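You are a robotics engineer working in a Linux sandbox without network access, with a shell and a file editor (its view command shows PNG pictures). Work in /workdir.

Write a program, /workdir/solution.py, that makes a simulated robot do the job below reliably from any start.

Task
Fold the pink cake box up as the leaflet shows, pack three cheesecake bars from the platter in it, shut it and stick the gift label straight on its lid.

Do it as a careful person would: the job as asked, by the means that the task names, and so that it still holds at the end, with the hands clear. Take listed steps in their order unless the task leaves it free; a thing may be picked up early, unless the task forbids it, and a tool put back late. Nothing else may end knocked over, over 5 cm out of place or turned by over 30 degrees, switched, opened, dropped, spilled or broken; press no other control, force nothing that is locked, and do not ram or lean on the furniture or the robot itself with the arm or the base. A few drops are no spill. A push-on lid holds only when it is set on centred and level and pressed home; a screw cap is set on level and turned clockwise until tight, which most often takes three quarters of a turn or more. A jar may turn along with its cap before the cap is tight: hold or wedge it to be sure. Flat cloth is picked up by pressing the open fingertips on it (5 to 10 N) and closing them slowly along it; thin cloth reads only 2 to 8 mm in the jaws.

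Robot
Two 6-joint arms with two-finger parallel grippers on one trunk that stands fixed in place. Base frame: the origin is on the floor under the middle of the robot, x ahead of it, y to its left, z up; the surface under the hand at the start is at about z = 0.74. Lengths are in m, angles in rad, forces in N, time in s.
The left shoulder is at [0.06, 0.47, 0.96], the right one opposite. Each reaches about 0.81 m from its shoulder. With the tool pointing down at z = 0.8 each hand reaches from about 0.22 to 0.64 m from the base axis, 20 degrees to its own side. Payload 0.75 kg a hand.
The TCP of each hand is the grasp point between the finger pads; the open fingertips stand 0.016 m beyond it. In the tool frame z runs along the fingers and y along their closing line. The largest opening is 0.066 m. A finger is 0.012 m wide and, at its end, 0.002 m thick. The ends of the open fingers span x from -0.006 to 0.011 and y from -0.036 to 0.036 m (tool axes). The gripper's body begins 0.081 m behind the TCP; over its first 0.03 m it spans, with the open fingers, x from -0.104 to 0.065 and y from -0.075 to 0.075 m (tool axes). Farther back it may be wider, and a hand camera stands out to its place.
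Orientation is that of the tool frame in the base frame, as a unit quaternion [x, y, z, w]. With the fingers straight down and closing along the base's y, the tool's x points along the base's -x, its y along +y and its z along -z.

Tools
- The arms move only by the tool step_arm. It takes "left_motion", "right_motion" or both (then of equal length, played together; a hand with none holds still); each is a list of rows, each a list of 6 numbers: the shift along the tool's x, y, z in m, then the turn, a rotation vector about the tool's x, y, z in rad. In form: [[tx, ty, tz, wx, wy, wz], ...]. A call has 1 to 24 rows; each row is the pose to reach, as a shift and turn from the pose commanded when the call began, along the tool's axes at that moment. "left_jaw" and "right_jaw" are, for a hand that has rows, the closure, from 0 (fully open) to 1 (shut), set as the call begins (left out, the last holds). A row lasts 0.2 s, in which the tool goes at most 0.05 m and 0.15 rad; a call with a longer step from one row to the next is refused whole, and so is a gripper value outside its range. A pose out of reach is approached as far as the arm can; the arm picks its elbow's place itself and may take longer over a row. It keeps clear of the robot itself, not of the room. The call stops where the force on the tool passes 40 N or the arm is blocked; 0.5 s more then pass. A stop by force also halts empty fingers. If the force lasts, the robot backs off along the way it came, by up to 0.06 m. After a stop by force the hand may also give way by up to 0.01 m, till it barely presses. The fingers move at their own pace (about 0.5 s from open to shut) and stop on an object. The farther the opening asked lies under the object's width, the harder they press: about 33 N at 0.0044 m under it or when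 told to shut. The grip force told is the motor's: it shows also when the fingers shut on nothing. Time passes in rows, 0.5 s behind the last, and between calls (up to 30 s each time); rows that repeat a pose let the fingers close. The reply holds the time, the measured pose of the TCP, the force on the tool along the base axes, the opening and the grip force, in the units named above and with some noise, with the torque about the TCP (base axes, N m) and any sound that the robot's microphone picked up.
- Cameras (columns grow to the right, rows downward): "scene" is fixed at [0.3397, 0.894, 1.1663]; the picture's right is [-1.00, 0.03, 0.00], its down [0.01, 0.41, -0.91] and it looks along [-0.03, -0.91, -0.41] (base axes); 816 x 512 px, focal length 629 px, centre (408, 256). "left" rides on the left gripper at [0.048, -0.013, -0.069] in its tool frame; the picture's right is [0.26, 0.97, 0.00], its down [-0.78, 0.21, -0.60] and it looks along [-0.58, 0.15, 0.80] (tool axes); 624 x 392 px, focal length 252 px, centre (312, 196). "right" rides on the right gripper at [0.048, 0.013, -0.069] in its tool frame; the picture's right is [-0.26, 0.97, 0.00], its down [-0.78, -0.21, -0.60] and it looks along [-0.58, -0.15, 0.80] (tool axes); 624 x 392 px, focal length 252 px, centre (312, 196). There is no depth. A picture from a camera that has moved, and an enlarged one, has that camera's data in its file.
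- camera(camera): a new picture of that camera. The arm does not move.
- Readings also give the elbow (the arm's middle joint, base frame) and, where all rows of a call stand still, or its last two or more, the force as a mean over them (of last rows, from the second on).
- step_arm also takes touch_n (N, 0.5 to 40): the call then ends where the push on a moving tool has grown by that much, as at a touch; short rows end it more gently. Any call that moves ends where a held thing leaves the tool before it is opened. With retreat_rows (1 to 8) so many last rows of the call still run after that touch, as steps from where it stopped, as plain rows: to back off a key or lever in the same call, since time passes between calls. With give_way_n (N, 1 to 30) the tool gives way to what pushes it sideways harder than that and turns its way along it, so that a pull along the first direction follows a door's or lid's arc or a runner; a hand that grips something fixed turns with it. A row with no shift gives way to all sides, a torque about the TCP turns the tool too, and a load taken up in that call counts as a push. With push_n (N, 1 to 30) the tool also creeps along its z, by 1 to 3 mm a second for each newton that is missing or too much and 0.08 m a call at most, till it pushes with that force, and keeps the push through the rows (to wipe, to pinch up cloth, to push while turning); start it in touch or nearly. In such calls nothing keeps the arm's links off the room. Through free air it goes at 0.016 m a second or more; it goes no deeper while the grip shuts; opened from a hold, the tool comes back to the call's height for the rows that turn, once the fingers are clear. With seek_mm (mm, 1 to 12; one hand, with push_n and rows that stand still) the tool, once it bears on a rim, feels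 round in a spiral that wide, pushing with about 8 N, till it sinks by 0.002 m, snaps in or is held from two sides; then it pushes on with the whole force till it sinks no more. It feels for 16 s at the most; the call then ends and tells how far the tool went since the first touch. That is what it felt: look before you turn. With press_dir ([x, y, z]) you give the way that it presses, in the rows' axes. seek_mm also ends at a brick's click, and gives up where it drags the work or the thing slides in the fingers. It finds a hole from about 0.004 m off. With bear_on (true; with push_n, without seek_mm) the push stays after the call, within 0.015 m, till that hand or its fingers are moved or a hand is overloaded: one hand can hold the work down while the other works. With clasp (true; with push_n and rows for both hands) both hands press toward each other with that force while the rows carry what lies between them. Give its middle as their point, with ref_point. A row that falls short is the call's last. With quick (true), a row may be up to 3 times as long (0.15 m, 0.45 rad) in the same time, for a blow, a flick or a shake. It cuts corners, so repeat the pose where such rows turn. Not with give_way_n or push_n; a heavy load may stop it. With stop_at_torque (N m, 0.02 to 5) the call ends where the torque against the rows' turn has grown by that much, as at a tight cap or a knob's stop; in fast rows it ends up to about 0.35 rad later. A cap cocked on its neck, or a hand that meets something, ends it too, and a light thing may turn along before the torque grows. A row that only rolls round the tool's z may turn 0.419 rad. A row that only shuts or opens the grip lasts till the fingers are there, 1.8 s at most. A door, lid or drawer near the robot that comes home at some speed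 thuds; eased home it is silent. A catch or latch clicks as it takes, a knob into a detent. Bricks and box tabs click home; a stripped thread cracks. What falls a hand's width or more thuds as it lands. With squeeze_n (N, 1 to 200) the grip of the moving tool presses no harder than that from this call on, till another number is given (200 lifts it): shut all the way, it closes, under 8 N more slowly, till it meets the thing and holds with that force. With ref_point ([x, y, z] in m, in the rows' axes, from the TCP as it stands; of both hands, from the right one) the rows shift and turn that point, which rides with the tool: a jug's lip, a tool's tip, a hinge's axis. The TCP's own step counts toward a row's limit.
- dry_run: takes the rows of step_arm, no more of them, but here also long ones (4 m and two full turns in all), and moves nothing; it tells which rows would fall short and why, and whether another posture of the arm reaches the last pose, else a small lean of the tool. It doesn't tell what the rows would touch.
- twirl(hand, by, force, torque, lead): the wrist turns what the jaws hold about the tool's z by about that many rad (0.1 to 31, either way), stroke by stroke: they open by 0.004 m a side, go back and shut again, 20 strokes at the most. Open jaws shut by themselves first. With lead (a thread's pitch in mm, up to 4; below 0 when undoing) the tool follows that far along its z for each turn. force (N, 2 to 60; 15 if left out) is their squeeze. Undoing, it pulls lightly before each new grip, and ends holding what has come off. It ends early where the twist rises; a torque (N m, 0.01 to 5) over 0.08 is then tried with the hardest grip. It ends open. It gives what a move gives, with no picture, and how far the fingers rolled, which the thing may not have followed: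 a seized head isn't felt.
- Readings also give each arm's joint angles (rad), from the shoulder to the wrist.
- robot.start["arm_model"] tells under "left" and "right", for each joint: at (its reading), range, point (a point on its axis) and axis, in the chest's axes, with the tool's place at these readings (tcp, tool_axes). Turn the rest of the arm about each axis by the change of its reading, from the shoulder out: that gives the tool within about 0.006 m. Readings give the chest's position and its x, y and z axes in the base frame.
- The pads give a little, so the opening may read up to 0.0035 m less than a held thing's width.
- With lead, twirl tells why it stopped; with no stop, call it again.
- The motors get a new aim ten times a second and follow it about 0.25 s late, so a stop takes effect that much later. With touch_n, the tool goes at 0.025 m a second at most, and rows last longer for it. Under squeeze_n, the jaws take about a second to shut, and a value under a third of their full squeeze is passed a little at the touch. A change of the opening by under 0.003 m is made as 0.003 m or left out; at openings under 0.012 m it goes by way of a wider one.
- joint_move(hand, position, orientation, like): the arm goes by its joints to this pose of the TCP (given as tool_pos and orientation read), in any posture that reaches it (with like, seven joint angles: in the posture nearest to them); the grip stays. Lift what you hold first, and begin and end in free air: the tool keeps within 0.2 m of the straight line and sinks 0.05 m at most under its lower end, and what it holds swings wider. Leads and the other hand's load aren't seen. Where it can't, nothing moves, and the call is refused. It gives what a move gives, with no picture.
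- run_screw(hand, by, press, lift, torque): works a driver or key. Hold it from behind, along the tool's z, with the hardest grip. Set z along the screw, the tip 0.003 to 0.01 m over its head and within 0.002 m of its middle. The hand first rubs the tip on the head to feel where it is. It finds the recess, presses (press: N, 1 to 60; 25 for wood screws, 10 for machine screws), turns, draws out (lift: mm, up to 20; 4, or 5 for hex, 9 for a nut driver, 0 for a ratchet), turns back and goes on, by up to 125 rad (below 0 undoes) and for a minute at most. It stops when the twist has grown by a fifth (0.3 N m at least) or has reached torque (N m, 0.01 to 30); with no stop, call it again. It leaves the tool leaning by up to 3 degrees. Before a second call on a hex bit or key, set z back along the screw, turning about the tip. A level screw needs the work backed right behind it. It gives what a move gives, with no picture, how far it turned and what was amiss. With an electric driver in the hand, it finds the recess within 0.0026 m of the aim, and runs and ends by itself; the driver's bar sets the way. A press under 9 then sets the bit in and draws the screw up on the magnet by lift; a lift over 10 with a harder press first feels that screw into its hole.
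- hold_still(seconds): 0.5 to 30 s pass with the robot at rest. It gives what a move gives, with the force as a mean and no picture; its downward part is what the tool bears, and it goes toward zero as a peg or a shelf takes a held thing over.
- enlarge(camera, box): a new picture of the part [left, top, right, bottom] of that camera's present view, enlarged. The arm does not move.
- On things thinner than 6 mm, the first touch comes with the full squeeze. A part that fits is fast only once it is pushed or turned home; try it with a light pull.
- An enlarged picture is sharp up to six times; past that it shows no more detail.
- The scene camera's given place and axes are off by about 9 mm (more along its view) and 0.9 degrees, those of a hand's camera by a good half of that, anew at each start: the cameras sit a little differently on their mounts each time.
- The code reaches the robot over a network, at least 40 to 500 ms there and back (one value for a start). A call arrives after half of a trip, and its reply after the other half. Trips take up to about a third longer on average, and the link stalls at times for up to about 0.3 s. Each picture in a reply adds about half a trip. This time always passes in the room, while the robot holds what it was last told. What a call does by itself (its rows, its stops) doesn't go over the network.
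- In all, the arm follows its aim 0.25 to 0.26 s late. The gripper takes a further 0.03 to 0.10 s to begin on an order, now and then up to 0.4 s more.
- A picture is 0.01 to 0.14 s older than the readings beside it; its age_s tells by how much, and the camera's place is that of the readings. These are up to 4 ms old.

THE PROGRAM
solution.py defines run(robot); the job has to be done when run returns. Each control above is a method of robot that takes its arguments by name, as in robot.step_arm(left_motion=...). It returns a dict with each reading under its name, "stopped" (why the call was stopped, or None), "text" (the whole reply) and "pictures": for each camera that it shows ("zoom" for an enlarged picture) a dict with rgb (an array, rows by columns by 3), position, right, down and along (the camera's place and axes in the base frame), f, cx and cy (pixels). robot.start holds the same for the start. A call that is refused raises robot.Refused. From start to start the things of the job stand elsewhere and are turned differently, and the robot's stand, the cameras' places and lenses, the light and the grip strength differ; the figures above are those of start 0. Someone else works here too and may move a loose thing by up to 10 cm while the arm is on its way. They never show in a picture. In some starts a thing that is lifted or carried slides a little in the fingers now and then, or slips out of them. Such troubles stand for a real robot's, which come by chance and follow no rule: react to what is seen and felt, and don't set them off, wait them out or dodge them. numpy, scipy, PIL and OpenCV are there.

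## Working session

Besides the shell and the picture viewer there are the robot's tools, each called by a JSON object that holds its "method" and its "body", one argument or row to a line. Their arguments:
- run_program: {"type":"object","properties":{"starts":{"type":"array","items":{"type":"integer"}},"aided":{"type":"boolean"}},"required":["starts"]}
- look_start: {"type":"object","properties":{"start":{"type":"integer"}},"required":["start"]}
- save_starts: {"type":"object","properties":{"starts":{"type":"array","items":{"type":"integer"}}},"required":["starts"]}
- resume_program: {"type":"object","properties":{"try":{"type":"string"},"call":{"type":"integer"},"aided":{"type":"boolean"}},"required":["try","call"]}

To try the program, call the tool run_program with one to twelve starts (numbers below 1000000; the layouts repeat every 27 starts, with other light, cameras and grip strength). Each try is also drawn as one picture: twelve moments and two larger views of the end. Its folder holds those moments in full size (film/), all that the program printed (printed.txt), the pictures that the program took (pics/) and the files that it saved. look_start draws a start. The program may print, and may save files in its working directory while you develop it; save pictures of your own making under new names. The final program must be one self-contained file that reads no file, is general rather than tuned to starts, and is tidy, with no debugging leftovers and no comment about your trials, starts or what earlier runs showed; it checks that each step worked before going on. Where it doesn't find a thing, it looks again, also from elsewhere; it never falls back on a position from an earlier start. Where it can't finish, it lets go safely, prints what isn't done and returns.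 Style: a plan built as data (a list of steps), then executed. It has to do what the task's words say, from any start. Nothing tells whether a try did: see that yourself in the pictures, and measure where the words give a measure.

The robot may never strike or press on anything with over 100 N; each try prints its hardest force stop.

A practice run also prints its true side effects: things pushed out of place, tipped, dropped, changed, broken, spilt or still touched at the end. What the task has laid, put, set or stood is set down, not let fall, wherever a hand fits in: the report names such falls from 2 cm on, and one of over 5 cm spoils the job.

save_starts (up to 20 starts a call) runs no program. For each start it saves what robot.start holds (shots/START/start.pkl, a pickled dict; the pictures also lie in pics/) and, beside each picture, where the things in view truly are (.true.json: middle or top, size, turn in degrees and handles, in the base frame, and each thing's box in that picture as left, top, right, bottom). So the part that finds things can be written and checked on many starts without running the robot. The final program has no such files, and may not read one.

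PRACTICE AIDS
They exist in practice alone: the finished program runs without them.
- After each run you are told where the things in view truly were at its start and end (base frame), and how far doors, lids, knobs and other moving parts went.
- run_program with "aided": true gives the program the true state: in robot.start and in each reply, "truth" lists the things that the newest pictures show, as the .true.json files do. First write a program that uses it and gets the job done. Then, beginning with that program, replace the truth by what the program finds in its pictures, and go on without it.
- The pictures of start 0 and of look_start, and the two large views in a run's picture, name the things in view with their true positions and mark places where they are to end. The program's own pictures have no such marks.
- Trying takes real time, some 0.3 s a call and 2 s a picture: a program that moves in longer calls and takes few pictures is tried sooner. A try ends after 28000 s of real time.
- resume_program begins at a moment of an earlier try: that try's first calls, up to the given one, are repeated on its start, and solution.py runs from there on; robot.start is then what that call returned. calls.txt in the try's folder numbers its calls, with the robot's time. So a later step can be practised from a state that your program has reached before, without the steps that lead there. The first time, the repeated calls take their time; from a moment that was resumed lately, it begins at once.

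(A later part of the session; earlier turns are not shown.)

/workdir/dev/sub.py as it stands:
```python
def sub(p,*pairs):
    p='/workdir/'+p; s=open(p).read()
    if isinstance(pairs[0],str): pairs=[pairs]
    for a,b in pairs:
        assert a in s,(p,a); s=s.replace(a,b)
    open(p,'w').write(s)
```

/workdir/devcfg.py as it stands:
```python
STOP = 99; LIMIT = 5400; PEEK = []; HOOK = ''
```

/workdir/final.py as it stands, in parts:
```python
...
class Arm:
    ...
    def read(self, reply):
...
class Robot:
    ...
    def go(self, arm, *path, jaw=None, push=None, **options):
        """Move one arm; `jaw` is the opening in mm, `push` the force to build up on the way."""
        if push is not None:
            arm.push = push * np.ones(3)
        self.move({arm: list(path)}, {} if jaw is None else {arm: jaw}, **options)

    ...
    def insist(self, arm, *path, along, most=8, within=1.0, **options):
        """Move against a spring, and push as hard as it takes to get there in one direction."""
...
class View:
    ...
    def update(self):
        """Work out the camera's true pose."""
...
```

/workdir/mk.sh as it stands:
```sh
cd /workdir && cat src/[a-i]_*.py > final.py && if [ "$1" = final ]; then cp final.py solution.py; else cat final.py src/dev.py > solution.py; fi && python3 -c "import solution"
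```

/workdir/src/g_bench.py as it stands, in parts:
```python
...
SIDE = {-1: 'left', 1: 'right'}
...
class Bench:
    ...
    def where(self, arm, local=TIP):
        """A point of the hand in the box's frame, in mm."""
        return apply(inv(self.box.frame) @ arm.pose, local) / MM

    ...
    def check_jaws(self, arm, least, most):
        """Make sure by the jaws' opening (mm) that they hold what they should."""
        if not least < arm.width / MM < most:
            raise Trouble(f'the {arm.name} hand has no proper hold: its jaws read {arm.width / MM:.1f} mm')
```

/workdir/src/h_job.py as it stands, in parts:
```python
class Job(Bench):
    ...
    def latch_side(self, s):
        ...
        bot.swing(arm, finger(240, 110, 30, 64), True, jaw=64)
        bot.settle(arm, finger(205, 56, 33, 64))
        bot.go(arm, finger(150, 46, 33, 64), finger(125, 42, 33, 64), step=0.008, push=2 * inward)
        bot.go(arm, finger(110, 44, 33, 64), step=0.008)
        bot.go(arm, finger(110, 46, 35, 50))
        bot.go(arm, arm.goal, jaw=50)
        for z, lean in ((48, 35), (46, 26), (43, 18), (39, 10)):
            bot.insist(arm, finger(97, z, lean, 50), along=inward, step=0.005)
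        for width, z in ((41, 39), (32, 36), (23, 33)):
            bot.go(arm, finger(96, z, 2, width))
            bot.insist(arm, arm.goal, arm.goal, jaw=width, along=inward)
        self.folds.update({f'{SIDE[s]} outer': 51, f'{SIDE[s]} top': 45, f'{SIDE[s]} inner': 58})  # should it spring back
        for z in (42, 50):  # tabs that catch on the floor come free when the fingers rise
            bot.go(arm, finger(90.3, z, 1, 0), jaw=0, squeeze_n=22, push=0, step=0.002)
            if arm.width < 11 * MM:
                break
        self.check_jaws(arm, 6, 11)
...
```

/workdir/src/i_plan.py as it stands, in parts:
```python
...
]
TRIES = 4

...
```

```bash
cd /workdir; cat /tmp/la.py; python3 /tmp/la.py '091*'; for r in runs/091_start*; do echo -n "$r "; grep -E '^== call .*next 12' $r/log.txt | sed 's/.*wall |//' ; done
```

```text
import re,sys,glob,os
for d in sorted(sum([glob.glob('runs/'+p) for p in sys.argv[1:]],[])):
    f=d+'/log.txt'
    if not os.path.exists(f): continue
    L=open(f).read().split('\n')
    att=[];cur=[];prev=''
    for l in L:
        if l.startswith('LOOK'):
            if any('latch_side' in x for x in cur): att.append((cur,l,prev))
            cur=[];prev=l
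        elif l.startswith('  '): cur.append(l)
        elif l.startswith('PRINT'): cur.append(l)
    for cur,look,prev in att:
        rows=[]
        for l in cur:
            m=re.match(r'\s+(\d+) step (\S+) ([LR])\[\s*(\S+)\s+(\S+)\s+(\S+?)\s*\] F\[\s*(\S+)\s+(\S+)\s+(\S+?)\s*\] w(\S+)(.*)',l)
            if m: rows.append((int(m[1]),m[2],m[3],*map(float,m.groups()[3:10]),m[11]))
        hold=[r for r in rows if 'hold' in r[1].split('<')[0]]
        if not hold: continue
        side='L' if hold[0][2]=='R' else 'R'
        R=[r for r in rows if r[2]==side and r[1].startswith('latch')]
        sq=[i for i,r in enumerate(R) if 6<r[9]<11]
        clicks=[(r[0]-R[sq[0]][0] if sq else r[0], r[10].count('click')) for r in rows if 'click' in r[10]]
        tr=look.split('||')[1]; pv=prev.split('||')[1]
        g=lambda s,k:(re.search(r'\b'+k+r'=(\S+)',s) or [0,'0'])[1]
        s=''
        if sq:
            r=R[sq[0]]; p=[x for x in R[sq[0]:] if x[8]>10 and x[9]>6][:1]
            s=f'sq {r[3:6]} F{r[6:9]} w{r[9]} press {p[0][3:9] if p else None}'
        else: s='JAM '+str([r[9] for r in R[-8:]])
        err=re.search(r'err (\[.*?\])',prev)
        print(d[5:],side,R[0][0] if R else '',s,'clk',clicks,'F',g(pv,'F'),'B',g(pv,'B'),'->',g(tr,side+'O'),err and err[1])
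091_start27 L 619 sq (-90.7, -29.2, 32.8) F(11.0, 2.0, -9.0) w8.3 press (-90.9, -29.6, 31.9, 0.0, -4.0, 12.0) clk [] F 89 B 80 -> 52 [-1.   3.1  0.6]
091_start27 L 697 sq (-91.0, -29.0, 31.7) F(11.0, 3.0, -8.0) w8.2 press (-91.0, -29.0, 30.6, -6.0, -5.0, 23.0) clk [] F 89 B 83 -> 52 [-0.9  4.1  0.9]
091_start27 L 776 sq (-92.4, -27.0, 31.6) F(8.0, 0.0, -8.0) w8.2 press (-92.5, -27.0, 30.3, -2.0, -2.0, 11.0) clk [] F 89 B 83 -> 52 [-1.6  3.4  0.3]
091_start27 L 883 sq (-90.3, -25.3, 32.6) F(10.0, 2.0, -10.0) w8.2 press (-90.4, -25.7, 31.5, -7.0, -6.0, 21.0) clk [] F 88 B 80 -> 51 [-0.3  3.7  0.8]
091_start28 L 502 sq (-88.9, -28.1, 33.3) F(10.0, 3.0, -6.0) w8.5 press (-89.3, -28.2, 32.6, -8.0, -7.0, 25.0) clk [] F 87 B 83 -> 51 [ 8.5 -8.2 -1.3]
091_start28 L 581 sq (-89.4, -28.8, 34.3) F(9.0, 5.0, -9.0) w8.5 press (-90.5, -29.1, 34.3, -1.0, -3.0, 15.0) clk [] F 87 B 83 -> 52 [ 9.8 -7.4 -2.3]
091_start28 L 654 sq (-88.8, -28.0, 33.0) F(13.0, 3.0, -9.0) w8.5 press (-89.1, -27.8, 32.6, 2.0, -3.0, 11.0) clk [] F 86 B 83 -> 52 [ 9.2 -7.8 -1.9]
091_start28 L 737 sq (-89.7, -30.8, 30.5) F(10.0, 3.0, -10.0) w8.5 press (-90.1, -30.7, 30.0, 0.0, -4.0, 12.0) clk [] F 85 B 83 -> 52 [ 8.8 -7.3 -1.7]
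091_start30 L 573 sq (-89.9, -26.1, 34.2) F(10.0, 3.0, -3.0) w8.4 press (-90.5, -26.4, 34.1, 0.0, -3.0, 11.0) clk [] F 89 B 80 -> 51 [ 4.8 -0.9 -0.2]
091_start30 L 652 sq (-88.5, -28.4, 32.6) F(11.0, 3.0, -6.0) w8.4 press (-88.1, -28.3, 32.0, -7.0, -5.0, 22.0) clk [] F 88 B 83 -> 52 [5.1 0.4 0.3]
091_start30 L 739 sq (-89.3, -27.2, 37.4) F(11.0, 1.0, -5.0) w8.4 press (-89.4, -27.3, 36.9, 0.0, -3.0, 11.0) clk [] F 88 B 83 -> 52 [ 5.5 -0.4 -0. ]
091_start30 L 852 sq (-87.5, -26.7, 34.8) F(8.0, 2.0, -11.0) w8.2 press (-87.9, -27.0, 33.2, -6.0, -7.0, 21.0) clk [] F 88 B 81 -> 52 [ 5.8  0.  -0.1]
091_start31 L 578 sq (-89.3, -25.3, 33.2) F(10.0, 3.0, -8.0) w8.3 press (-89.2, -25.5, 32.7, -6.0, -7.0, 24.0) clk [(21, 2)] F 87 B 85 -> 90 [-1.  -0.7  0.5]
091_start31 R 693 sq (89.2, -28.7, 36.5) F(-11.0, 2.0, -9.0) w8.6 press (89.4, -28.2, 36.0, 6.0, -5.0, 22.0) clk [(23, 2)] F 88 B 88 -> 90 [-1.4 -1.3 -0.4]
091_start56 L 545 sq (-88.9, -26.2, 33.2) F(10.0, 2.0, -9.0) w8.4 press (-88.7, -26.2, 32.8, -6.0, -7.0, 25.0) clk [] F 90 B 85 -> 48 [ 4.4 -0.1 -0.4]
091_start56 L 621 sq (-88.2, -28.3, 32.2) F(10.0, 2.0, -8.0) w8.2 press (-88.0, -28.0, 31.3, -6.0, -7.0, 22.0) clk [] F 89 B 86 -> 51 [ 4.3  0.9 -0.6]
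091_start56 L 692 sq (-88.8, -32.0, 31.9) F(13.0, 4.0, -6.0) w8.2 press (-89.4, -32.1, 30.6, -5.0, -6.0, 22.0) clk [] F 89 B 86 -> 51 [ 3.6  1.3 -0.5]
091_start56 L 772 sq (-88.4, -30.0, 32.7) F(12.0, 3.0, -8.0) w8.2 press (-88.5, -29.9, 31.5, -3.0, -6.0, 23.0) clk [] F 89 B 86 -> 52 [ 4.5  0.8 -0.2]
091_start59 L 527 sq (-88.9, -27.4, 32.6) F(11.0, 5.0, -11.0) w8.3 press (-89.3, -28.0, 32.0, -5.0, -6.0, 24.0) clk [(23, 2)] F 88 B 81 -> 90 [ 2.8 -0.7 -0.6]
091_start59 R 648 sq (90.0, -27.6, 38.1) F(-9.0, 3.0, -8.0) w8.5 press (89.9, -27.6, 37.8, 2.0, -2.0, 16.0) clk [(3, 2)] F 88 B 88 -> 90 [ 3.3 -1.  -0.3]
091_start60 L 460 sq (-89.4, -26.6, 35.3) F(10.0, 2.0, -9.0) w8.5 press (-89.3, -26.8, 34.2, -5.0, -7.0, 23.0) clk [(3, 2)] F 87 B 84 -> 90 [ 3.   0.6 -0.5]
091_start60 R 573 sq (89.7, -27.5, 32.5) F(-10.0, 3.0, -6.0) w8.5 press (90.0, -27.4, 31.6, 6.0, -5.0, 23.0) clk [(3, 2)] F 88 B 88 -> 90 [ 3.5 -0.1 -0.8]
091_start61 L 472 sq (-88.3, -29.1, 36.5) F(10.0, 3.0, -8.0) w8.6 press (-88.8, -28.8, 35.0, -1.0, -2.0, 12.0) clk [(24, 2)] F 89 B 82 -> 90 [ 0.7 -3.4 -1. ]
091_start61 R 590 sq (88.4, -25.9, 35.6) F(-12.0, 2.0, -8.0) w8.3 press (88.0, -25.4, 34.1, 4.0, -5.0, 22.0) clk [] F 88 B 88 -> 48 [ 0.4 -3.8 -0.7]
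091_start61 R 666 sq (88.3, -29.8, 32.4) F(-9.0, 3.0, -8.0) w8.3 press (88.3, -29.7, 30.3, 6.0, -6.0, 22.0) clk [] F 88 B 88 -> 51 [ 0.  -5.6 -0.2]
091_start61 R 741 sq (90.8, -27.7, 34.0) F(-12.0, 3.0, -5.0) w8.3 press (90.6, -27.5, 32.5, 5.0, -6.0, 23.0) clk [] F 89 B 89 -> 51 [-0.2 -4.5 -0.7]
091_start61 R 817 sq (88.5, -30.0, 33.4) F(-12.0, 3.0, -9.0) w8.3 press (89.1, -30.3, 31.5, 4.0, -4.0, 21.0) clk [] F 89 B 89 -> 50 [-0.1 -4.3 -0.3]
091_start62 L 501 sq (-88.8, -24.0, 33.0) F(10.0, 4.0, -4.0) w8.4 press (-88.6, -23.7, 32.4, -6.0, -6.0, 20.0) clk [(24, 2)] F 86 B 83 -> 90 [ 0.9 -1.1 -0.6]
091_start62 R 620 sq (90.0, -23.6, 35.8) F(-6.0, 2.0, -7.0) w8.6 press (89.9, -23.4, 35.6, 5.0, -3.0, 12.0) clk [(3, 2)] F 88 B 88 -> 90 [ 0.8 -0.7 -0.7]
091_start63 L 561 sq (-88.9, -26.7, 36.7) F(10.0, 2.0, -9.0) w8.5 press (-88.9, -26.5, 36.6, 1.0, -3.0, 15.0) clk [(3, 2)] F 89 B 84 -> 90 [-1.6 -2.4 -0.3]
091_start63 R 678 sq (88.9, -23.8, 38.7) F(-7.0, 1.0, -7.0) w8.3 press (88.9, -23.7, 38.3, 4.0, -4.0, 12.0) clk [(3, 2)] F 89 B 88 -> 90 [-1.4 -1.7 -0.4]
091_start64 L 604 sq (-88.8, -25.9, 32.1) F(10.0, 3.0, -7.0) w8.4 press (-89.2, -26.4, 32.3, -3.0, -2.0, 13.0) clk [] F 84 B 82 -> 90 [ 3.6 -1.8 -0.1]
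091_start64 L 682 sq (-89.7, -23.9, 33.2) F(9.0, 2.0, -2.0) w8.4 press (-89.7, -24.1, 32.4, -1.0, -3.0, 11.0) clk [(23, 2)] F 83 B 83 -> 90 [ 3.1 -1.8 -0.6]
091_start64 R 795 sq (92.1, -27.5, 38.0) F(-5.0, 2.0, -11.0) w8.4 press (92.5, -27.2, 36.0, 6.0, -5.0, 18.0) clk [(2, 2)] F 88 B 88 -> 90 [ 5.7 -1.2 -1.4]
091_start65 L 547 sq (-88.1, -31.7, 33.0) F(11.0, 1.0, -5.0) w8.4 press (-88.8, -31.6, 31.8, 1.0, -4.0, 12.0) clk [(24, 2)] F 88 B 83 -> 90 [-0.4 -4.9 -0.7]
091_start65 R 663 sq (87.6, -26.0, 32.7) F(-9.0, 2.0, -7.0) w8.6 press (87.4, -25.0, 30.5, 5.0, -6.0, 21.0) clk [(23, 2)] F 88 B 88 -> 90 [-0.1 -4.  -1.2]
runs/091_start27  F=89 B=80 LFE=87 LBE=84 LO=44 LT=41 LI=24 RFE=87 RBE=80 RI=22 | 0.334 -0.004 -90 tilt 0
runs/091_start28  F=87 B=83 LFE=87 LBE=84 LO=42 LT=42 LI=23 RFE=87 RBE=78 RI=22 | 0.327 0.025 -90 tilt 0
runs/091_start30  F=89 B=80 LFE=87 LBE=84 LO=41 LT=43 LI=21 RFE=86 RBE=84 RI=21 | 0.340 -0.028 -87 tilt 0
runs/091_start31  F=87 B=85 LFE=88 LBE=84 LO=40 LT=44 LI=22 RFE=87 RBE=83 RI=22 | 0.342 0.003 -91 tilt 0
runs/091_start56  F=90 B=85 LFE=87 LBE=84 LO=44 LT=36 LI=24 RFE=87 RBE=82 RI=22 | 0.335 0.000 -90 tilt 0
runs/091_start59  F=88 B=81 LFE=86 LBE=84 LO=46 LT=46 LI=24 RFE=87 RBE=82 RI=20 | 0.340 0.003 -90 tilt 0
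runs/091_start60  F=87 B=84 LFE=88 LBE=84 LO=44 LT=48 LI=23 RFE=88 RBE=83 RI=22 | 0.329 -0.001 -89 tilt 0
runs/091_start61  F=89 B=82 LFE=87 LBE=83 LO=45 LT=40 LI=24 RFE=87 RBE=82 RI=19 | 0.345 0.001 -91 tilt 0
runs/091_start62  F=86 B=83 LFE=87 LBE=84 LO=46 LT=39 LI=22 RFE=86 RBE=83 RI=23 | 0.346 0.002 -88 tilt 0
runs/091_start63  F=89 B=84 LFE=87 LBE=84 LO=41 LT=46 LI=20 RFE=87 RBE=81 RI=22 | 0.342 0.015 -90 tilt 0
runs/091_start64  F=84 B=82 lid=-3 LFE=82 LBE=84 LO=43 LT=43 LI=23 RFE=84 RBE=82 RI=22 | 0.351 -0.015 -89 tilt 0
runs/091_start65  F=88 B=83 LFE=86 LBE=83 LO=42 LT=41 LI=24 RFE=83 RBE=83 RI=21 | 0.336 0.001 -87 tilt 0
```

```bash
cd /workdir && awk '$1>=585 && $1<=640 && /^  /' runs/091_start61/log.txt | cut -c1-130; echo; awk '$1>=570 && $1<=600 && /^  /' runs/091_start60/log.txt | grep latch | cut -c1-130; cat /tmp/lt.sh tr.sh
```

```text
  585 step hover:1060<hold:1065 L[-48.1 -21.8  17.7] F[0 0 1] w0.0
  586 step hover:1060<hold:1065 L[-48.1 -23.4  15.1] F[ 0  0 -1] w0.0
  587 step hover:1060<hold:1065 L[-48.4 -23.6  14.6] F[0 0 1] w0.0
  588 step hold:1066<hold_floor:1317 L[-50.4 -23.6   5.7] F[0 0 1] w0.0
  589 step hold:1067<hold_floor:1317 L[-52.5 -24.3   3. ] F[ 1  0 26] w0.0
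  590 step latch_side:1359<carry_out:1668 R[249.1 -40.7 233.2] F[0 1 0] w65.7
  591 join latch_side:1359<carry_out:1668
  592 join latch_side:1359<carry_out:1668
  593 join latch_side:1359<carry_out:1668
  594 join latch_side:1359<carry_out:1668
  595 join latch_side:1359<carry_out:1668
  596 join latch_side:1359<carry_out:1668
  597 step latch_side:1359<carry_out:1668 R[212.1 -19.5 127. ] F[ 2 -1  0] w65.7
  598 step latch_side:1360<carry_out:1668 R[178.2 -19.1  73.1] F[ 2 -2  1] w65.7
  599 step latch_side:1360<carry_out:1668 R[175.7 -18.7  73.8] F[ 1 -1  1] w65.7
  600 step latch_side:1360<carry_out:1668 R[174.9 -20.3  74.3] F[1 0 0] w65.7
  601 step latch_side:1361<carry_out:1668 R[ 98.3 -24.2  59.9] F[ 3 -1  2] w65.7
  602 step latch_side:1362<carry_out:1668 R[ 83.7 -24.1  62.5] F[ 2 -1  2] w65.7
  603 step latch_side:1363<carry_out:1668 R[ 88.8 -22.5  62.6] F[-2  1  0] w65.7
  604 step latch_side:1364<carry_out:1668 R[ 89.1 -22.4  63. ] F[-2  1 -1] w50.2
  605 step latch_side:1366<carry_out:1668 R[ 78.7 -23.   63.2] F[ 4 -2  1] w50.2
  606 step latch_side:1366<carry_out:1668 R[ 77.6 -22.7  63.3] F[ 4 -1  1] w50.2
  607 step latch_side:1366<carry_out:1668 R[ 77.1 -22.8  63.3] F[2 0 1] w50.2
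  608 step latch_side:1366<carry_out:1668 R[ 72.7 -23.6  60.8] F[2 0 2] w49.8
  609 step latch_side:1366<carry_out:1668 R[ 72.7 -23.6  60.4] F[ 2 -1  1] w49.8
  610 step latch_side:1366<carry_out:1668 R[ 74.2 -23.   59.7] F[ 1 -2  1] w49.8
  611 step latch_side:1366<carry_out:1668 R[ 73.3 -22.2  53.5] F[ 2 -2  1] w49.8
  612 step latch_side:1366<carry_out:1668 R[ 74.  -22.   46.3] F[ 2 -1  2] w49.8
  613 step latch_side:1366<carry_out:1668 R[ 73.  -21.8  45.9] F[ 2 -1  1] w49.8
  614 step latch_side:1368<carry_out:1668 R[ 73.3 -22.2  44.2] F[ 2 -1  3] w49.8
  615 step latch_side:1369<carry_out:1668 R[ 72.8 -22.1  44.2] F[ 2 -2  3] w41.6
  616 step latch_side:1369<carry_out:1668 R[ 73.5 -22.4  43.3] F[ 2 -1  2] w41.3
  617 step latch_side:1369<carry_out:1668 R[ 73.6 -22.4  43.1] F[0 0 2] w40.9
  618 step latch_side:1369<carry_out:1668 R[ 73.7 -22.3  43. ] F[0 0 1] w40.9
  619 step latch_side:1368<carry_out:1668 R[ 79.5 -22.4  38.2] F[-6  2  0] w41.6
  620 step latch_side:1369<carry_out:1668 R[ 80.4 -22.4  37. ] F[-4  1 -1] w32.0
  621 step latch_side:1368<carry_out:1668 R[ 84.3 -22.9  34.8] F[-6  2 -1] w32.3
  622 step latch_side:1369<carry_out:1668 R[ 85.  -22.8  34.4] F[-4  1  0] w23.8
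  623 step latch_side:1372<carry_out:1668 R[ 88.4 -25.9  35.6] F[-12   2  -8] w8.3
  624 step latch_side:1377<carry_out:1668 R[ 88.4 -25.6  34.4] F[-3 -2  8] w8.3
  625 step latch_side:1377<carry_out:1668 R[ 88.  -25.4  34.1] F[ 4 -5 22] w8.3
  626 step latch_side:1377<carry_out:1668 R[ 87.9 -24.1  29.2] F[ 7 -7 26] w8.6
  627 step latch_side:1377<carry_out:1668 R[ 87.9 -21.9  19. ] F[ 7 -6 27] w8.6
  628 step latch_side:1378<carry_out:1668 R[ 88.4 -22.   19.4] F[-8  3  0] w8.6
  629 step latch_side:1379<carry_out:1668 R[ 88.3 -21.9  19.4] F[0 0 0] w30.7
  630 step latch_side:1380<carry_out:1668 R[ 95.9 -20.2  97.4] F[ 1 -1 -2] w30.4
  631 step park:967<latch_side:1381 R[254.1 -36.1 232.8] F[-3  2  1] w30.4
  632 join park:967<latch_side:1381
  633 join park:967<latch_side:1381
  634 join park:967<latch_side:1381
  635 join park:967<latch_side:1381
  636 join park:967<latch_side:1381
  637 join park:967<latch_side:1381
  638 join park:967<latch_side:1381
  639 step park:967<latch_side:1381 R[249.5 -40.  228.5] F[ 1 -1 -2] w66.0
  640 step hover:1058<latch_side:1383 R[247.5 -39.2 234.1] F[0 0 0] w0.0

  573 step latch_side:1359<carry_out:1668 R[252.8 -33.9 236.2] F[0 1 0] w66.0
  574 join latch_side:1359<carry_out:1668
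  575 join latch_side:1359<carry_out:1668
  576 join latch_side:1359<carry_out:1668
  577 join latch_side:1359<carry_out:1668
  578 join latch_side:1359<carry_out:1668
  579 join latch_side:1359<carry_out:1668
  580 step latch_side:1359<carry_out:1668 R[210.8 -18.3 127.2] F[ 0 -1 -1] w66.0
  581 step latch_side:1360<carry_out:1668 R[176.4 -17.7  75.8] F[ 1 -2  1] w66.0
  582 step latch_side:1360<carry_out:1668 R[174.7 -17.7  76.2] F[1 0 1] w66.0
  583 step latch_side:1360<carry_out:1668 R[174.1 -19.5  76.1] F[-1  0  0] w66.0
  584 step latch_side:1361<carry_out:1668 R[101.9 -23.7  57.4] F[ 2 -1  1] w66.0
  585 step latch_side:1362<carry_out:1668 R[ 85.4 -23.4  60. ] F[ 2 -1  1] w66.0
  586 step latch_side:1363<carry_out:1668 R[ 90.5 -23.1  59.8] F[-2  1 -1] w66.0
  587 step latch_side:1364<carry_out:1668 R[ 91.9 -23.3  59.5] F[-1  0  0] w50.0
  588 step latch_side:1366<carry_out:1668 R[ 80.4 -22.4  60.5] F[ 4 -1  1] w50.2
  589 step latch_side:1366<carry_out:1668 R[ 78.2 -22.3  60.9] F[ 3 -1  0] w50.3
  590 step latch_side:1366<carry_out:1668 R[ 76.6 -22.6  61.2] F[2 0 0] w50.2
  591 step latch_side:1366<carry_out:1668 R[ 72.4 -24.   58.5] F[2 0 2] w50.2
  592 step latch_side:1366<carry_out:1668 R[ 72.5 -24.   58.2] F[ 2 -1  1] w50.0
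  593 step latch_side:1366<carry_out:1668 R[ 72.7 -24.2  58. ] F[2 0 1] w50.2
  594 step latch_side:1366<carry_out:1668 R[ 72.5 -24.3  58. ] F[ 0 -1  1] w50.2
  595 step latch_side:1366<carry_out:1668 R[ 76.3 -23.2  50.3] F[ 2 -1  2] w50.0
  596 step latch_side:1366<carry_out:1668 R[ 74.5 -23.4  50.3] F[ 2 -1  2] w50.2
  597 step latch_side:1366<carry_out:1668 R[ 74.2 -23.4  50.4] F[ 3 -1  2] w50.2
  598 step latch_side:1366<carry_out:1668 R[ 72.  -23.8  44.1] F[ 2 -1  2] w50.0
  599 step latch_side:1368<carry_out:1668 R[ 73.7 -25.1  40.8] F[ 1 -1  2] w50.2
  600 step latch_side:1369<carry_out:1668 R[ 73.8 -25.   40.8] F[2 0 2] w39.2
sh tr.sh $1 "step .*(latch_side)" "LO LT LI RO RT RI F B RBE" | grep -v 'park\|hover\|hold\|let_go\|LIFT' | awk '!/w(6[0-9]|5[0-9]|49)\./' | sed 's/latch_side//; s/stopped in row.*||/STOP ||/' | cut -c1-170
# usage: tr.sh RUN pattern keys   (trace with peeks)
awk -v pat="$2" '/^  [0-9]+ /{ if (keep) print line; keep = ($0 ~ pat); line = $0; next } /^       /{ if (keep) line = line " ||" $0; next } { if (keep) print line; keep = 0; print }' runs/$1/log.txt | sed 's/<carry_out:[0-9]*//; s/ step / /' | python3 -c "
import sys,re
keys='$3'.split()
for l in sys.stdin:
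    l=l.rstrip()
    if '||' in l:
        a,b=l.split('||',1); l=a+'|| '+' '.join(w for w in b.split() if w.split('=')[0] in keys)
    print(re.sub(r' +',' ',l)[:210])"
```

```bash
cd /workdir && sh /tmp/lt.sh 090_start35 2>&1 | head -90
```

```text
resume /workdir/ck/782.80_0.2922_0.2974.pkl /workdir/ck/782.80_0.2924_0.2975.pkl
LOOK 459 3552/0.98 cpu 0.5 err [ 0.5 -0.4 0.3] LFE+4 || F=86 B=84 LO=44 LT=40 LI=22 RBE=83 RI=22
 520 :1362 L[-75.5 -18.6 41.1] F[-1 -1 2] w40.7 || F=86.2 B=82.8 LO=87.7 LT=68.0 LI=62.9 RBE=82.8 RI=22.2
 522 :1361 L[-79.5 -19. 37.3] F[3 2 0] w40.7 || F=86.2 B=82.8 LO=86.9 LT=69.4 LI=68.8 RBE=82.8 RI=22.2
 524 :1362 L[-80.6 -19.5 35.7] F[ 3 1 -1] w32.0 || F=86.2 B=83.0 LO=87.6 LT=71.6 LI=74.0 RBE=82.8 RI=22.2
 526 :1361 L[-82.4 -19.5 34.6] F[ 5 3 -1] w32.2 || F=86.2 B=83.0 LO=87.8 LT=71.6 LI=77.1 RBE=82.8 RI=22.2
 528 :1362 L[-84.6 -19.5 33.9] F[ 4 2 -2] w24.4 || F=86.2 B=83.0 LO=88.4 LT=74.3 LI=83.1 RBE=82.8 RI=22.2
 530 :1365 L[-89.7 -20.1 35.1] F[ 8 6 -10] w8.5 || F=86.2 B=83.1 LO=89.9 LT=69.6 LI=110.4 RBE=82.8 RI=22.2
 532 :1370 L[-89.9 -21.1 35.2] F[-1 -3 9] w8.5 || F=86.2 B=83.1 LO=90.0 LT=69.4 LI=110.7 RBE=82.8 RI=22.2
 534 :1370 L[-89.6 -20.9 35. ] F[-9 -6 23] w8.5 || F=86.2 B=83.1 LO=90.4 LT=69.3 LI=110.7 RBE=82.8 RI=22.2
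 536 :1370 L[-89.6 -18.7 26.3] F[-7 -5 23] w9.0 || F=86.2 B=83.1 LO=90.3 LT=73.6 LI=106.5 RBE=82.8 RI=22.2
 538 :1370 L[-89.9 -16.9 15.6] F[-7 -5 24] w9.0 || F=86.2 B=83.1 LO=90.0 LT=75.8 LI=104.5 RBE=82.8 RI=22.2
 540 :1371 L[-90. -16.9 14.8] F[6 3 1] w8.5 || F=86.2 B=83.1 LO=89.7 LT=76.4 LI=103.9 RBE=82.8 RI=22.2
 542 :1372 L[-90. -16.8 14.8] F[ 0 0 -1] w29.7 || F=86.1 B=83.1 LO=89.7 LT=75.4 LI=103.8 RBE=82.8 RI=22.2
 544 :1373 L[-92. -18.3 94.3] F[-1 0 -2] w29.7 || F=86.1 B=83.1 LO=89.7 LT=75.4 LI=103.8 RBE=82.8 RI=22.2
 567 :1378 L[-86.2 -6.8 69.3] F[ 1 -1 1] w0.0 || F=86.1 B=83.1 LO=89.7 LT=75.4 LI=103.8 RBE=82.7 RI=22.2
 569 :1378 L[-86.6 -7.2 66.8] F[ 1 0 12] w0.0 heard: click, click || F=86.1 B=83.1 LO=89.6 LT=80.4 LI=98.8 RBE=82.7 RI=22.2
 571 :1378 L[-86.6 -7.2 66. ] F[ 2 2 21] w0.0 || F=87.7 B=87.7 LO=89.6 LT=86.5 LI=93.9 RBE=82.7 RI=22.2
LOOK 589 3171/0.95 3189/0.94 cpu 1.8 err [ 1.4 -0.4 -0.5] LT-40 LI-32 || F=88 B=88 LO=90 LT=87 LI=92 RBE=83 RI=22
== call 590 t=906 next 13:crease the right wall | F=88 B=88 LFE=90 LBE=90 LO=90 LT=87 LI=92 RFE=87 RBE=83 RI=22 | 0.337 0.000 -89 tilt 0
LOOK 630 3054/0.96 2945/0.91 cpu 3.6 err [ 1.3 -0. -0.2] LT-42 LI-34 || F=88 B=88 LO=90 LT=87 LI=92 RBE=83 RO=41 RT=43 RI=20
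== call 631 t=980 next 14:latch the right wall | F=88 B=88 LFE=90 LBE=90 LO=90 LT=87 LI=92 RFE=87 RBE=83 RO=41 RT=43 RI=20 | 0.336 0.000 -90 tilt 0
 691 :1362 R[ 75.6 -21.2 38.3] F[2 0 2] w39.8 || F=88.2 B=88.1 LO=89.5 LT=86.9 LI=92.4 RBE=83.4 RO=88.9 RT=69.4 RI=64.6
 693 :1361 R[ 80.7 -21.6 33.4] F[-4 2 -1] w39.6 || F=88.2 B=88.1 LO=89.5 LT=86.9 LI=92.4 RBE=83.4 RO=87.0 RT=72.2 RI=71.5
 695 :1362 R[ 80.6 -21.7 33.3] F[-4 1 -1] w31.7 || F=88.2 B=88.1 LO=89.5 LT=86.9 LI=92.4 RBE=83.4 RO=87.3 RT=70.7 RI=77.0
 697 :1361 R[ 83.5 -22.4 32.1] F[-4 2 0] w32.0 || F=88.2 B=88.1 LO=89.5 LT=86.9 LI=92.4 RBE=83.4 RO=87.7 RT=70.7 RI=81.2
 699 :1362 R[ 84. -22.5 31.5] F[-4 1 0] w23.2 || F=88.2 B=88.1 LO=89.5 LT=86.9 LI=92.4 RBE=83.4 RO=88.3 RT=73.7 RI=85.0
 701 :1365 R[ 90.5 -23.9 33.4] F[-7 3 -7] w8.5 || F=88.2 B=88.1 LO=89.5 LT=86.9 LI=92.4 RBE=83.4 RO=90.0 RT=69.6 RI=110.5
 703 :1370 R[ 90.5 -24. 32.8] F[ 2 -3 9] w8.5 || F=88.2 B=88.1 LO=89.5 LT=86.9 LI=92.4 RBE=83.4 RO=90.0 RT=69.4 RI=110.7
 705 :1370 R[ 90.2 -23.7 32.4] F[ 7 -6 23] w8.5 || F=88.2 B=88.1 LO=89.5 LT=86.9 LI=92.4 RBE=83.4 RO=90.4 RT=69.9 RI=110.1
 707 :1370 R[ 90.1 -22. 24.2] F[ 9 -6 25] w9.0 || F=88.3 B=88.1 LO=89.5 LT=86.9 LI=92.4 RBE=83.4 RO=90.3 RT=75.5 RI=104.7
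 709 :1370 R[ 90. -20. 14.1] F[ 8 -5 24] w9.0 || F=88.3 B=88.1 LO=89.5 LT=86.9 LI=92.4 RBE=83.4 RO=90.1 RT=77.9 RI=102.4
 711 :1371 R[ 90.4 -20.1 13.3] F[-3 1 0] w8.5 || F=88.3 B=88.1 LO=89.5 LT=86.9 LI=92.4 RBE=83.4 RO=89.7 RT=78.5 RI=101.8
 713 :1372 R[ 91.5 -20.2 12.5] F[-1 2 -2] w29.7 || F=88.3 B=88.1 LO=89.5 LT=86.9 LI=92.4 RBE=83.4 RO=89.7 RT=77.4 RI=101.8
 715 :1373 R[ 92.6 -21.1 91.8] F[ 0 0 -1] w29.7 || F=88.3 B=88.1 LO=89.5 LT=86.9 LI=92.4 RBE=83.4 RO=89.7 RT=77.4 RI=101.8
 734 :1378 R[86.9 -8.5 67.6] F[1 0 3] w0.0 || F=88.3 B=88.3 LO=89.5 LT=86.9 LI=92.4 RBE=83.4 RO=89.7 RT=77.4 RI=101.8
 736 :1378 R[86.7 -8.3 66.8] F[ 0 0 17] w0.0 heard: click, click || F=89.2 B=88.3 LO=89.6 LT=86.8 LI=92.6 RBE=83.4 RO=89.9 RT=80.5 RI=98.7
 738 :1378 R[86.8 -8.2 66. ] F[-2 1 23] w0.0 || F=89.2 B=88.3 LO=89.6 LT=86.8 LI=92.6 RBE=83.4 RO=89.6 RT=87.6 RI=92.8
LOOK 756 2531/0.91 2541/0.90 cpu 2.5 err [ 1.8 -0.6 -0.9] LT-42 LI-35 RBE+7 || F=89 B=89 LO=90 LT=87 LI=93 RBE=83 RO=90 RT=87 RI=92
== call 757 t=1099 next 15:pack the first bar | F=89 B=89 LFE=90 LBE=90 LO=90 LT=87 LI=93 RFE=90 RBE=83 RO=90 RT=87 RI=92 | 0.335 0.000 -90 tilt 0
PRINT END 15 t=1099 real 475 | F=89 B=89 LFE=90 LBE=90 LO=90 LT=87 LI=93 RFE=90 RBE=83 RO=90 RT=87 RI=92 | 0.335 0.000 -90 tilt 0
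```

```bash
cd /workdir && python3 /tmp/la.py '089*' | cut -c1-200; ls runs/089_start35; grep -n "def latch_side" -A34 runs/089_start35/*.py 2>/dev/null | head -50
```

```text
089_start27 L 565 sq (-92.1, -27.8, 25.0) F(1.0, -1.0, 2.0) w8.3 press (-91.8, -27.3, 24.1, -6.0, -4.0, 18.0) clk [] F 89 B 80 -> 52 [-1.2  3.4  1.1]
089_start27 L 647 sq (-89.5, -24.9, 26.0) F(6.0, 1.0, 1.0) w8.3 press (-89.5, -24.8, 25.5, -4.0, -3.0, 16.0) clk [] F 89 B 83 -> 52 [0.3 3.6 0.4]
089_start27 L 719 sq (-91.3, -25.7, 28.4) F(7.0, 1.0, 1.0) w8.3 press (-90.9, -25.4, 27.8, -3.0, -4.0, 17.0) clk [] F 89 B 83 -> 52 [-0.8  2.7  0.7]
089_start27 L 807 sq (-90.1, -26.7, 26.2) F(2.0, 0.0, 1.0) w9.4 press (-91.1, -27.1, 25.4, -3.0, -3.0, 17.0) clk [] F 88 B 83 -> 51 [-0.4  2.9  0.8]
089_start29 L 515 sq (-91.1, -25.0, 32.2) F(5.0, 1.0, 1.0) w8.3 press (-90.9, -24.8, 31.9, -3.0, -6.0, 19.0) clk [(5, 2)] F 90 B 83 -> 90 [ 4.5 -0.  -0.4]
089_start29 R 637 JAM [22.1, 21.8, 21.8, 18.9, 18.9, 23.4, 16.6, 16.3] clk [] F 89 B 88 -> 51 [ 4.9 -0.1 -0.6]
089_start29 R 708 JAM [32.3, 21.8, 21.8, 19.8, 19.8, 23.0, 16.3, 15.7] clk [] F 89 B 88 -> 51 [ 4.8 -0.   0.5]
089_start29 R 773 JAM [32.0, 22.4, 22.4, 19.5, 19.2, 23.4, 16.6, 16.3] clk [] F 89 B 88 -> 51 [ 4.5 -0.5  0.2]
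089_start29 R 833 sq (90.4, -25.7, 27.4) F(-1.0, 1.0, -1.0) w8.6 press (90.0, -25.5, 27.3, 8.0, -5.0, 21.0) clk [(3, 2)] F 90 B 88 -> 90 [ 4.2 -0.6  0. ]
089_start30 L 545 sq (-88.7, -24.8, 28.9) F(6.0, 1.0, 0.0) w8.4 press (-88.5, -24.7, 28.6, -4.0, -4.0, 17.0) clk [] F 89 B 82 -> 52 [ 4.4 -0.8  0.4]
089_start30 L 623 sq (-88.2, -23.8, 27.9) F(3.0, 1.0, -1.0) w10.5 press (-88.1, -23.9, 28.0, -4.0, -2.0, 16.0) clk [] F 89 B 83 -> 52 [5.  0.3 0.2]
089_start30 L 701 sq (-88.5, -28.3, 23.3) F(6.0, 2.0, 1.0) w8.2 press (-88.4, -28.2, 23.3, -3.0, -4.0, 15.0) clk [] F 88 B 84 -> 51 [ 4.9 -0.8  0.2]
089_start30 L 784 sq (-88.5, -25.1, 29.4) F(8.0, 1.0, 0.0) w8.4 press (-88.3, -25.2, 29.7, -1.0, -4.0, 17.0) clk [] F 88 B 84 -> 52 [ 5.3  1.4 -0.1]
089_start31 L 561 sq (-89.9, -29.2, 26.0) F(5.0, 1.0, 0.0) w8.3 press (-89.7, -29.1, 24.3, -3.0, -3.0, 16.0) clk [(23, 2)] F 88 B 84 -> 90 [ 0.3 -0.6 -0.4]
089_start31 R 682 sq (89.6, -26.1, 29.8) F(-6.0, 0.0, -1.0) w8.3 press (89.7, -25.7, 27.9, 2.0, -3.0, 17.0) clk [(2, 2)] F 88 B 88 -> 90 [-0.2 -1.3 -0.4]
089_start33 L 456 sq (-89.5, -25.3, 30.1) F(6.0, 0.0, 1.0) w8.4 press (-89.3, -25.0, 28.7, -2.0, -4.0, 19.0) clk [(2, 2)] F 90 B 84 -> 90 [ 3.9  0.7 -0.1]
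089_start33 R 570 sq (88.7, -25.3, 31.2) F(-2.0, -1.0, 5.0) w8.4 press (88.4, -25.1, 29.6, 4.0, -3.0, 20.0) clk [(2, 2)] F 88 B 88 -> 90 [ 2.7 -0.4 -0.2]
089_start35 L 467 sq (-89.3, -21.7, 27.6) F(3.0, 1.0, 2.0) w8.5 press (-89.2, -21.5, 27.6, -6.0, -4.0, 18.0) clk [] F 86 B 84 -> 49 [ 0.1 -0.2  0.3]
089_start35 L 545 sq (-90.5, -21.6, 25.8) F(2.0, 1.0, -1.0) w10.8 press (-90.7, -21.6, 25.8, -6.0, -4.0, 17.0) clk [] F 86 B 84 -> 51 [ 0.3 -0.6  0.2]
089_start35 L 627 sq (-91.3, -26.0, 24.1) F(6.0, 2.0, 0.0) w8.3 press (-91.2, -25.8, 24.3, -1.0, -3.0, 18.0) clk [] F 86 B 83 -> 51 [ 0.3 -0.8  0.1]
089_start35 L 703 sq (-90.7, -27.2, 26.6) F(6.0, 1.0, -1.0) w8.3 press (-90.7, -27.0, 26.5, -3.0, -4.0, 16.0) clk [] F 86 B 83 -> 52 [ 0.4 -0.4  0. ]
089_start36 L 483 sq (-89.3, -23.0, 31.1) F(5.0, 0.0, 1.0) w8.4 press (-89.2, -22.8, 30.2, -4.0, -4.0, 17.0) clk [(3, 2)] F 90 B 84 -> 90 [-2.3 -2.5 -0.7]
089_start36 R 595 sq (88.6, -24.9, 31.1) F(-7.0, 0.0, 1.0) w8.4 press (88.5, -24.7, 30.8, 1.0, -3.0, 15.0) clk [(22, 2)] F 90 B 88 -> 90 [-2.1 -2.7 -1. ]
089_start37 L 561 sq (-88.8, -24.1, 30.7) F(4.0, 1.0, -1.0) w8.5 press (-88.7, -24.0, 30.7, -3.0, -4.0, 18.0) clk [] F 88 B 82 -> 50 [ 3.6 -0.4 -0.7]
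089_start37 L 636 sq (-88.6, -24.4, 25.4) F(5.0, 1.0, 0.0) w8.3 press (-88.5, -24.2, 25.4, -4.0, -4.0, 15.0) clk [(23, 2)] F 86 B 84 -> 90 [ 4.9 -0.8 -1.1]
089_start37 R 753 sq (90.9, -25.2, 39.2) F(-4.0, 2.0, 0.0) w8.5 press (90.5, -22.9, 28.9, 6.0, -3.0, 17.0) clk [(2, 2)] F 88 B 88 -> 90 [ 3.9 -0.9 -0.6]
089_start38 L 547 sq (-89.0, -26.9, 28.5) F(5.0, 0.0, -1.0) w8.2 press (-89.1, -25.1, 24.8, -6.0, -5.0, 13.0) clk [(23, 2)] F 88 B 81 -> 90 [ 0.3 -4.7 -1.2]
089_start38 R 665 sq (89.1, -25.0, 29.0) F(-4.0, 0.0, 1.0) w8.4 press (89.0, -24.6, 27.7, 3.0, -5.0, 17.0) clk [(4, 2)] F 88 B 88 -> 90 [ 0.1 -5.6 -1.2]
089_start39 L 583 sq (-89.4, -23.4, 26.8) F(4.0, 1.0, -1.0) w8.3 press (-89.1, -23.3, 25.8, -5.0, -3.0, 17.0) clk [(23, 2)] F 88 B 82 -> 90 [-3.4 -4.9 -0.7]
089_start39 R 695 sq (88.4, -24.0, 28.5) F(-2.0, 0.0, 1.0) w8.3 press (88.0, -23.9, 28.1, 5.0, -5.0, 21.0) clk [(3, 2)] F 88 B 88 -> 90 [-2.2 -4.8 -0.2]
089_start40 L 601 sq (-90.5, -22.7, 29.2) F(3.0, 1.0, 4.0) w8.3 press (-90.1, -22.6, 28.5, -6.0, -4.0, 16.0) clk [(21, 2)] F 89 B 82 -> 90 [0.6 3.8 0.8]
089_start40 R 739 sq (88.0, -24.8, 27.0) F(0.0, -1.0, -1.0) w10.1 press (88.5, -25.7, 26.0, 5.0, -4.0, 17.0) clk [(28, 2)] F 89 B 88 -> 90 [1.7 4.2 0.4]
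calls.txt
film
film.png
log.txt
look0033.pkl
look0061.pkl
look0081.pkl
look0101.pkl
look0123.pkl
look0145.pkl
look0169.pkl
look0223.pkl
look0265.pkl
look0293.pkl
look0334.pkl
look0357.pkl
look0387.pkl
look0417.pkl
look0455.pkl
look0535.pkl
look0618.pkl
look0693.pkl
look0775.pkl
pics
printed.txt
solution.py
1346:    def latch_side(self, s):
1347-        """Roll a side wall over the ears between the jaws, squeeze it, and press its tabs into the floor."""
1348-        bot, (arm, other), inward = self.bot, self.hands(s), self.way(-s, 0)
1349-        finger = lambda x, z, lean, width: self.across(s, x, -22, z, (lean, max(0, 8 - lean / 2)), width)
1350-        self.hold_floor(-s)
1351-        bot.heard = ''
1352-        bot.swing(arm, finger(240, 110, 30, 64), True, jaw=64)
1353-        bot.settle(arm, finger(205, 56, 33, 64))
1354-        bot.go(arm, finger(150, 46, 33, 64), finger(125, 42, 33, 64), step=0.008, push=2 * inward)
1355-        bot.go(arm, finger(110, 44, 33, 64), step=0.008)
1356-        bot.go(arm, finger(110, 46, 35, 50))
1357-        bot.go(arm, arm.goal, jaw=50)
1358-        for z, lean in ((48, 35), (46, 26), (43, 18), (39, 10)):
1359-            bot.insist(arm, finger(97, z, lean, 50), along=inward, step=0.005)
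1360-        for width, z in ((41, 39), (32, 38), (23, 37)):
1361-            bot.go(arm, finger(96, z, 2, width))
1362-            bot.insist(arm, arm.goal, arm.goal, jaw=width, along=inward)
1363-        self.folds.update({f'{SIDE[s]} outer': 51, f'{SIDE[s]} top': 45, f'{SIDE[s]} inner': 58})  # should it spring back
1364-        for z in (28, 40):  # tabs that catch on the floor come free when the fingers rise
1365-            bot.go(arm, arm.goal, finger(95, z, 2, 23), jaw=23, push=0, step=0.005)
1366-            bot.go(arm, finger(90.3, z, 1, 0), jaw=12)
1367-            bot.go(arm, *[arm.goal] * 4, jaw=0)
1368-            if arm.width < 11 * MM:
1369-                break
1370-        self.check_jaws(arm, 6, 11)
1371-        bot.go(arm, arm.goal, arm.goal, jaw=0, squeeze_n=13)
1372-        for z in (18, 10, 2):
1373-            bot.go(arm, finger(90.3, z, 1, 0), step=0.002)
1374-        bot.go(arm, finger(90.3, self.where(arm)[2], 2, 0))
1375-        bot.go(arm, arm.goal, jaw=30, squeeze_n=200)
1376-        bot.go(arm, raised(arm.goal, 80))
1377-        self.park(s)
1378-        top = self.on(s, (87.5, -8, 67), (3, -8), (1, 0))
1379-        self.hover(arm, top)
1380-        for force in (0, 12, 24):
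```

```bash
cd /workdir && grep -H -E '^== call .*next (12|14)' runs/091_start{27,28,30,56,61}/log.txt | cut -c1-90; python3 - <<'EOF'
import sys; sys.path.insert(0,'dev')
from sub import sub
s=open('src/h_job.py').read()
a=s.index("        for width, z in ((41, 39), (32, 36), (23, 33)):")
b=s.index("        bot.go(arm, finger(90.3, self.where(arm)[2], 2, 0))")
s=s[:a]+'''        for width, z in ((41, 39), (35, 28), (32, 14), (22, 13)):
            bot.go(arm, finger(96, z, 2, width), step=0.005)
            bot.insist(arm, arm.goal, arm.goal, jaw=width, along=inward)
        self.folds.update({f'{SIDE[s]} outer': 51, f'{SIDE[s]} top': 45, f'{SIDE[s]} inner': 58})  # should it spring back
        bot.go(arm, finger(90.3, 15, 1, 0), jaw=XN, push=0, step=0.003)  # shut farther, the jaws would crush its top
        self.check_jaws(arm, 6, 12)
        for z in (8, 0):
            bot.go(arm, finger(90.3, z, 1, 0), step=0.002)
'''+s[b:]
open('src/h_job.py','w').write(s)
EOF
echo "STOP = 15; LIMIT = 500; PEEK = ['latch_side']; HOOK = ''; XN = 8" > devcfg.py; sed -i 's/^TRIES = 4/TRIES = 2/' src/i_plan.py; sh mk.sh; rm -f log.txt
```

```text
runs/091_start27/log.txt:== call 609 t=1088 next 12:latch the left wall | F=89 B=80 LFE=87
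runs/091_start28/log.txt:== call 493 t=933 next 12:latch the left wall | F=87 B=83 LFE=87 
runs/091_start30/log.txt:== call 563 t=1093 next 12:latch the left wall | F=89 B=80 LFE=87
runs/091_start56/log.txt:== call 537 t=1102 next 12:latch the left wall | F=90 B=85 LFE=87
runs/091_start61/log.txt:== call 462 t=869 next 12:latch the left wall | F=89 B=82 LFE=87 
runs/091_start61/log.txt:== call 580 t=1078 next 14:latch the right wall | F=88 B=88 LFE=9
```

{"method": "resume_program", "body": {
  "try": "089_start35",
  "call": 456,
  "aided": true
}}

```text
start 35: the program ran to its end; ended at 1098 s after 295 calls; force stops 0; side effects: none; picture: runs/092_start35/film.png
truly, at the start (base frame, m): pink cake box middle [0.379, -0.01, 0.741], turned -59.0 degrees; cheesecake bar middle [0.658, 0.396, 0.758], turned 117.0 degrees; pink cake box inside top [0.382, -0.008, 0.743], turned -59.0 degrees; cheesecake bar middle [0.516, 0.331, 0.758], turned 116.0 degrees; cheesecake bar middle [0.587, 0.364, 0.758], turned 112.0 degrees; gift label middle [0.535, -0.344, 0.815], turned -87.0 degrees; pink cake box front wall middle [0.304, -0.056, 0.741], turned to 0.0 degrees (shut 90.0, open 0.0); pink cake box right front ear middle [0.365, -0.153, 0.741], turned to -0.0 degrees (shut 90.0, open 0.0); pink cake box right outer wall middle [0.444, -0.117, 0.741], turned to -0.0 degrees (shut 90.0, open 0.0); pink cake box right wall top middle [0.462, -0.147, 0.741], turned to 0.0 degrees (shut 90.0, open 0.0); pink cake box back wall middle [0.454, 0.036, 0.741], turned to -0.0 degrees (shut 90.0, open 0.0); pink cake box left front ear middle [0.245, 0.043, 0.741], turned to -0.0 degrees (shut 90.0, open 0.0); pink cake box right back ear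 middle [0.513, -0.063, 0.741], turned to 0.0 degrees (shut 90.0, open 0.0); pink cake box left outer wall middle [0.314, 0.097, 0.741], turned to -0.0 degrees (shut 90.0, open 0.0); pink cake box right inner wall middle [0.48, -0.176, 0.741], turned to 0.0 degrees (shut 90.0, open 0.0); pink cake box left back ear middle [0.393, 0.133, 0.741], turned to 0.0 degrees (shut 90.0, open 0.0)
truly, at the end (base frame, m): pink cake box middle [0.335, 0.0, 0.741], turned -90.0 degrees; cheesecake bar middle [0.658, 0.396, 0.758], turned 117.0 degrees; pink cake box inside top [0.339, 0.0, 0.743], turned -90.0 degrees; cheesecake bar middle [0.516, 0.331, 0.758], turned 116.0 degrees; cheesecake bar middle [0.587, 0.364, 0.758], turned 112.0 degrees; gift label middle [0.535, -0.344, 0.815], turned -87.0 degrees; pink cake box right inner wall middle [0.335, -0.13, 0.822], turned to 22.5 degrees (shut 90.0, open 0.0); pink cake box right lid wing middle [0.395, -0.106, 0.86], turned to 0.0 degrees (shut 90.0, open 0.0); pink cake box left lid wing middle [0.396, 0.105, 0.86], turned to 0.0 degrees (shut 90.0, open 0.0); pink cake box right wall top middle [0.335, -0.139, 0.789], turned to 41.1 degrees (shut 90.0, open 0.0); pink cake box left wall top middle [0.336, 0.09, 0.805], turned to 85.9 degrees (shut 90.0, open 0.0); pink cake box right outer wall middle [0.335, -0.116, 0.764], turned to 44.2 degrees (shut 90.0, open 0.0); pink cake box right front ear middle [0.303, -0.092, 0.772], turned to 86.7 degrees (shut 90.0, open 0.0); pink cake box left front ear middle [0.303, 0.09, 0.772], turned to 89.5 degrees (shut 90.0, open 0.0); pink cake box left outer wall middle [0.336, 0.093, 0.773], turned to 89.6 degrees (shut 90.0, open 0.0); pink cake box left inner wall middle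 [0.336, 0.086, 0.774], turned to 93.4 degrees (shut 90.0, open 0.0)
truly, parts that move: pink cake box front wall turns from 90 (shut) to 0 (open) degrees: 0 at the start, 0 to 88.4 on the way, 88.4 at the end; pink cake box right front ear turns from 90 (shut) to 0 (open) degrees: -0 at the start, -0 to 87.4 on the way, 86.7 at the end; pink cake box right outer wall turns from 90 (shut) to 0 (open) degrees: -0 at the start, -0 to 86.8 on the way, 44.2 at the end; pink cake box right wall top turns from 90 (shut) to 0 (open) degrees: 0 at the start, -3.1 to 74.6 on the way, 41.1 at the end; pink cake box back wall turns from 90 (shut) to 0 (open) degrees: -0 at the start, -0 to 88.3 on the way, 88.3 at the end; pink cake box left front ear turns from 90 (shut) to 0 (open) degrees: -0 at the start, -0 to 89.8 on the way, 89.5 at the end; pink cake box right back ear turns from 90 (shut) to 0 (open) degrees: 0 at the start, 0 to 87.4 on the way, 84.3 at the end; pink cake box left outer wall turns from 90 (shut) to 0 (open) degrees: -0 at the start, -0 to 90.4 on the way, 89.6 at the end
END step 14 t=1098 real 578 | F=88 B=88 LFE=90 LBE=90 LO=90 LT=86 LI=93 RFE=87 RBE=84 RO=44 RT=41 RI=22 | 0.335 0.000 -90 tilt 0
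```

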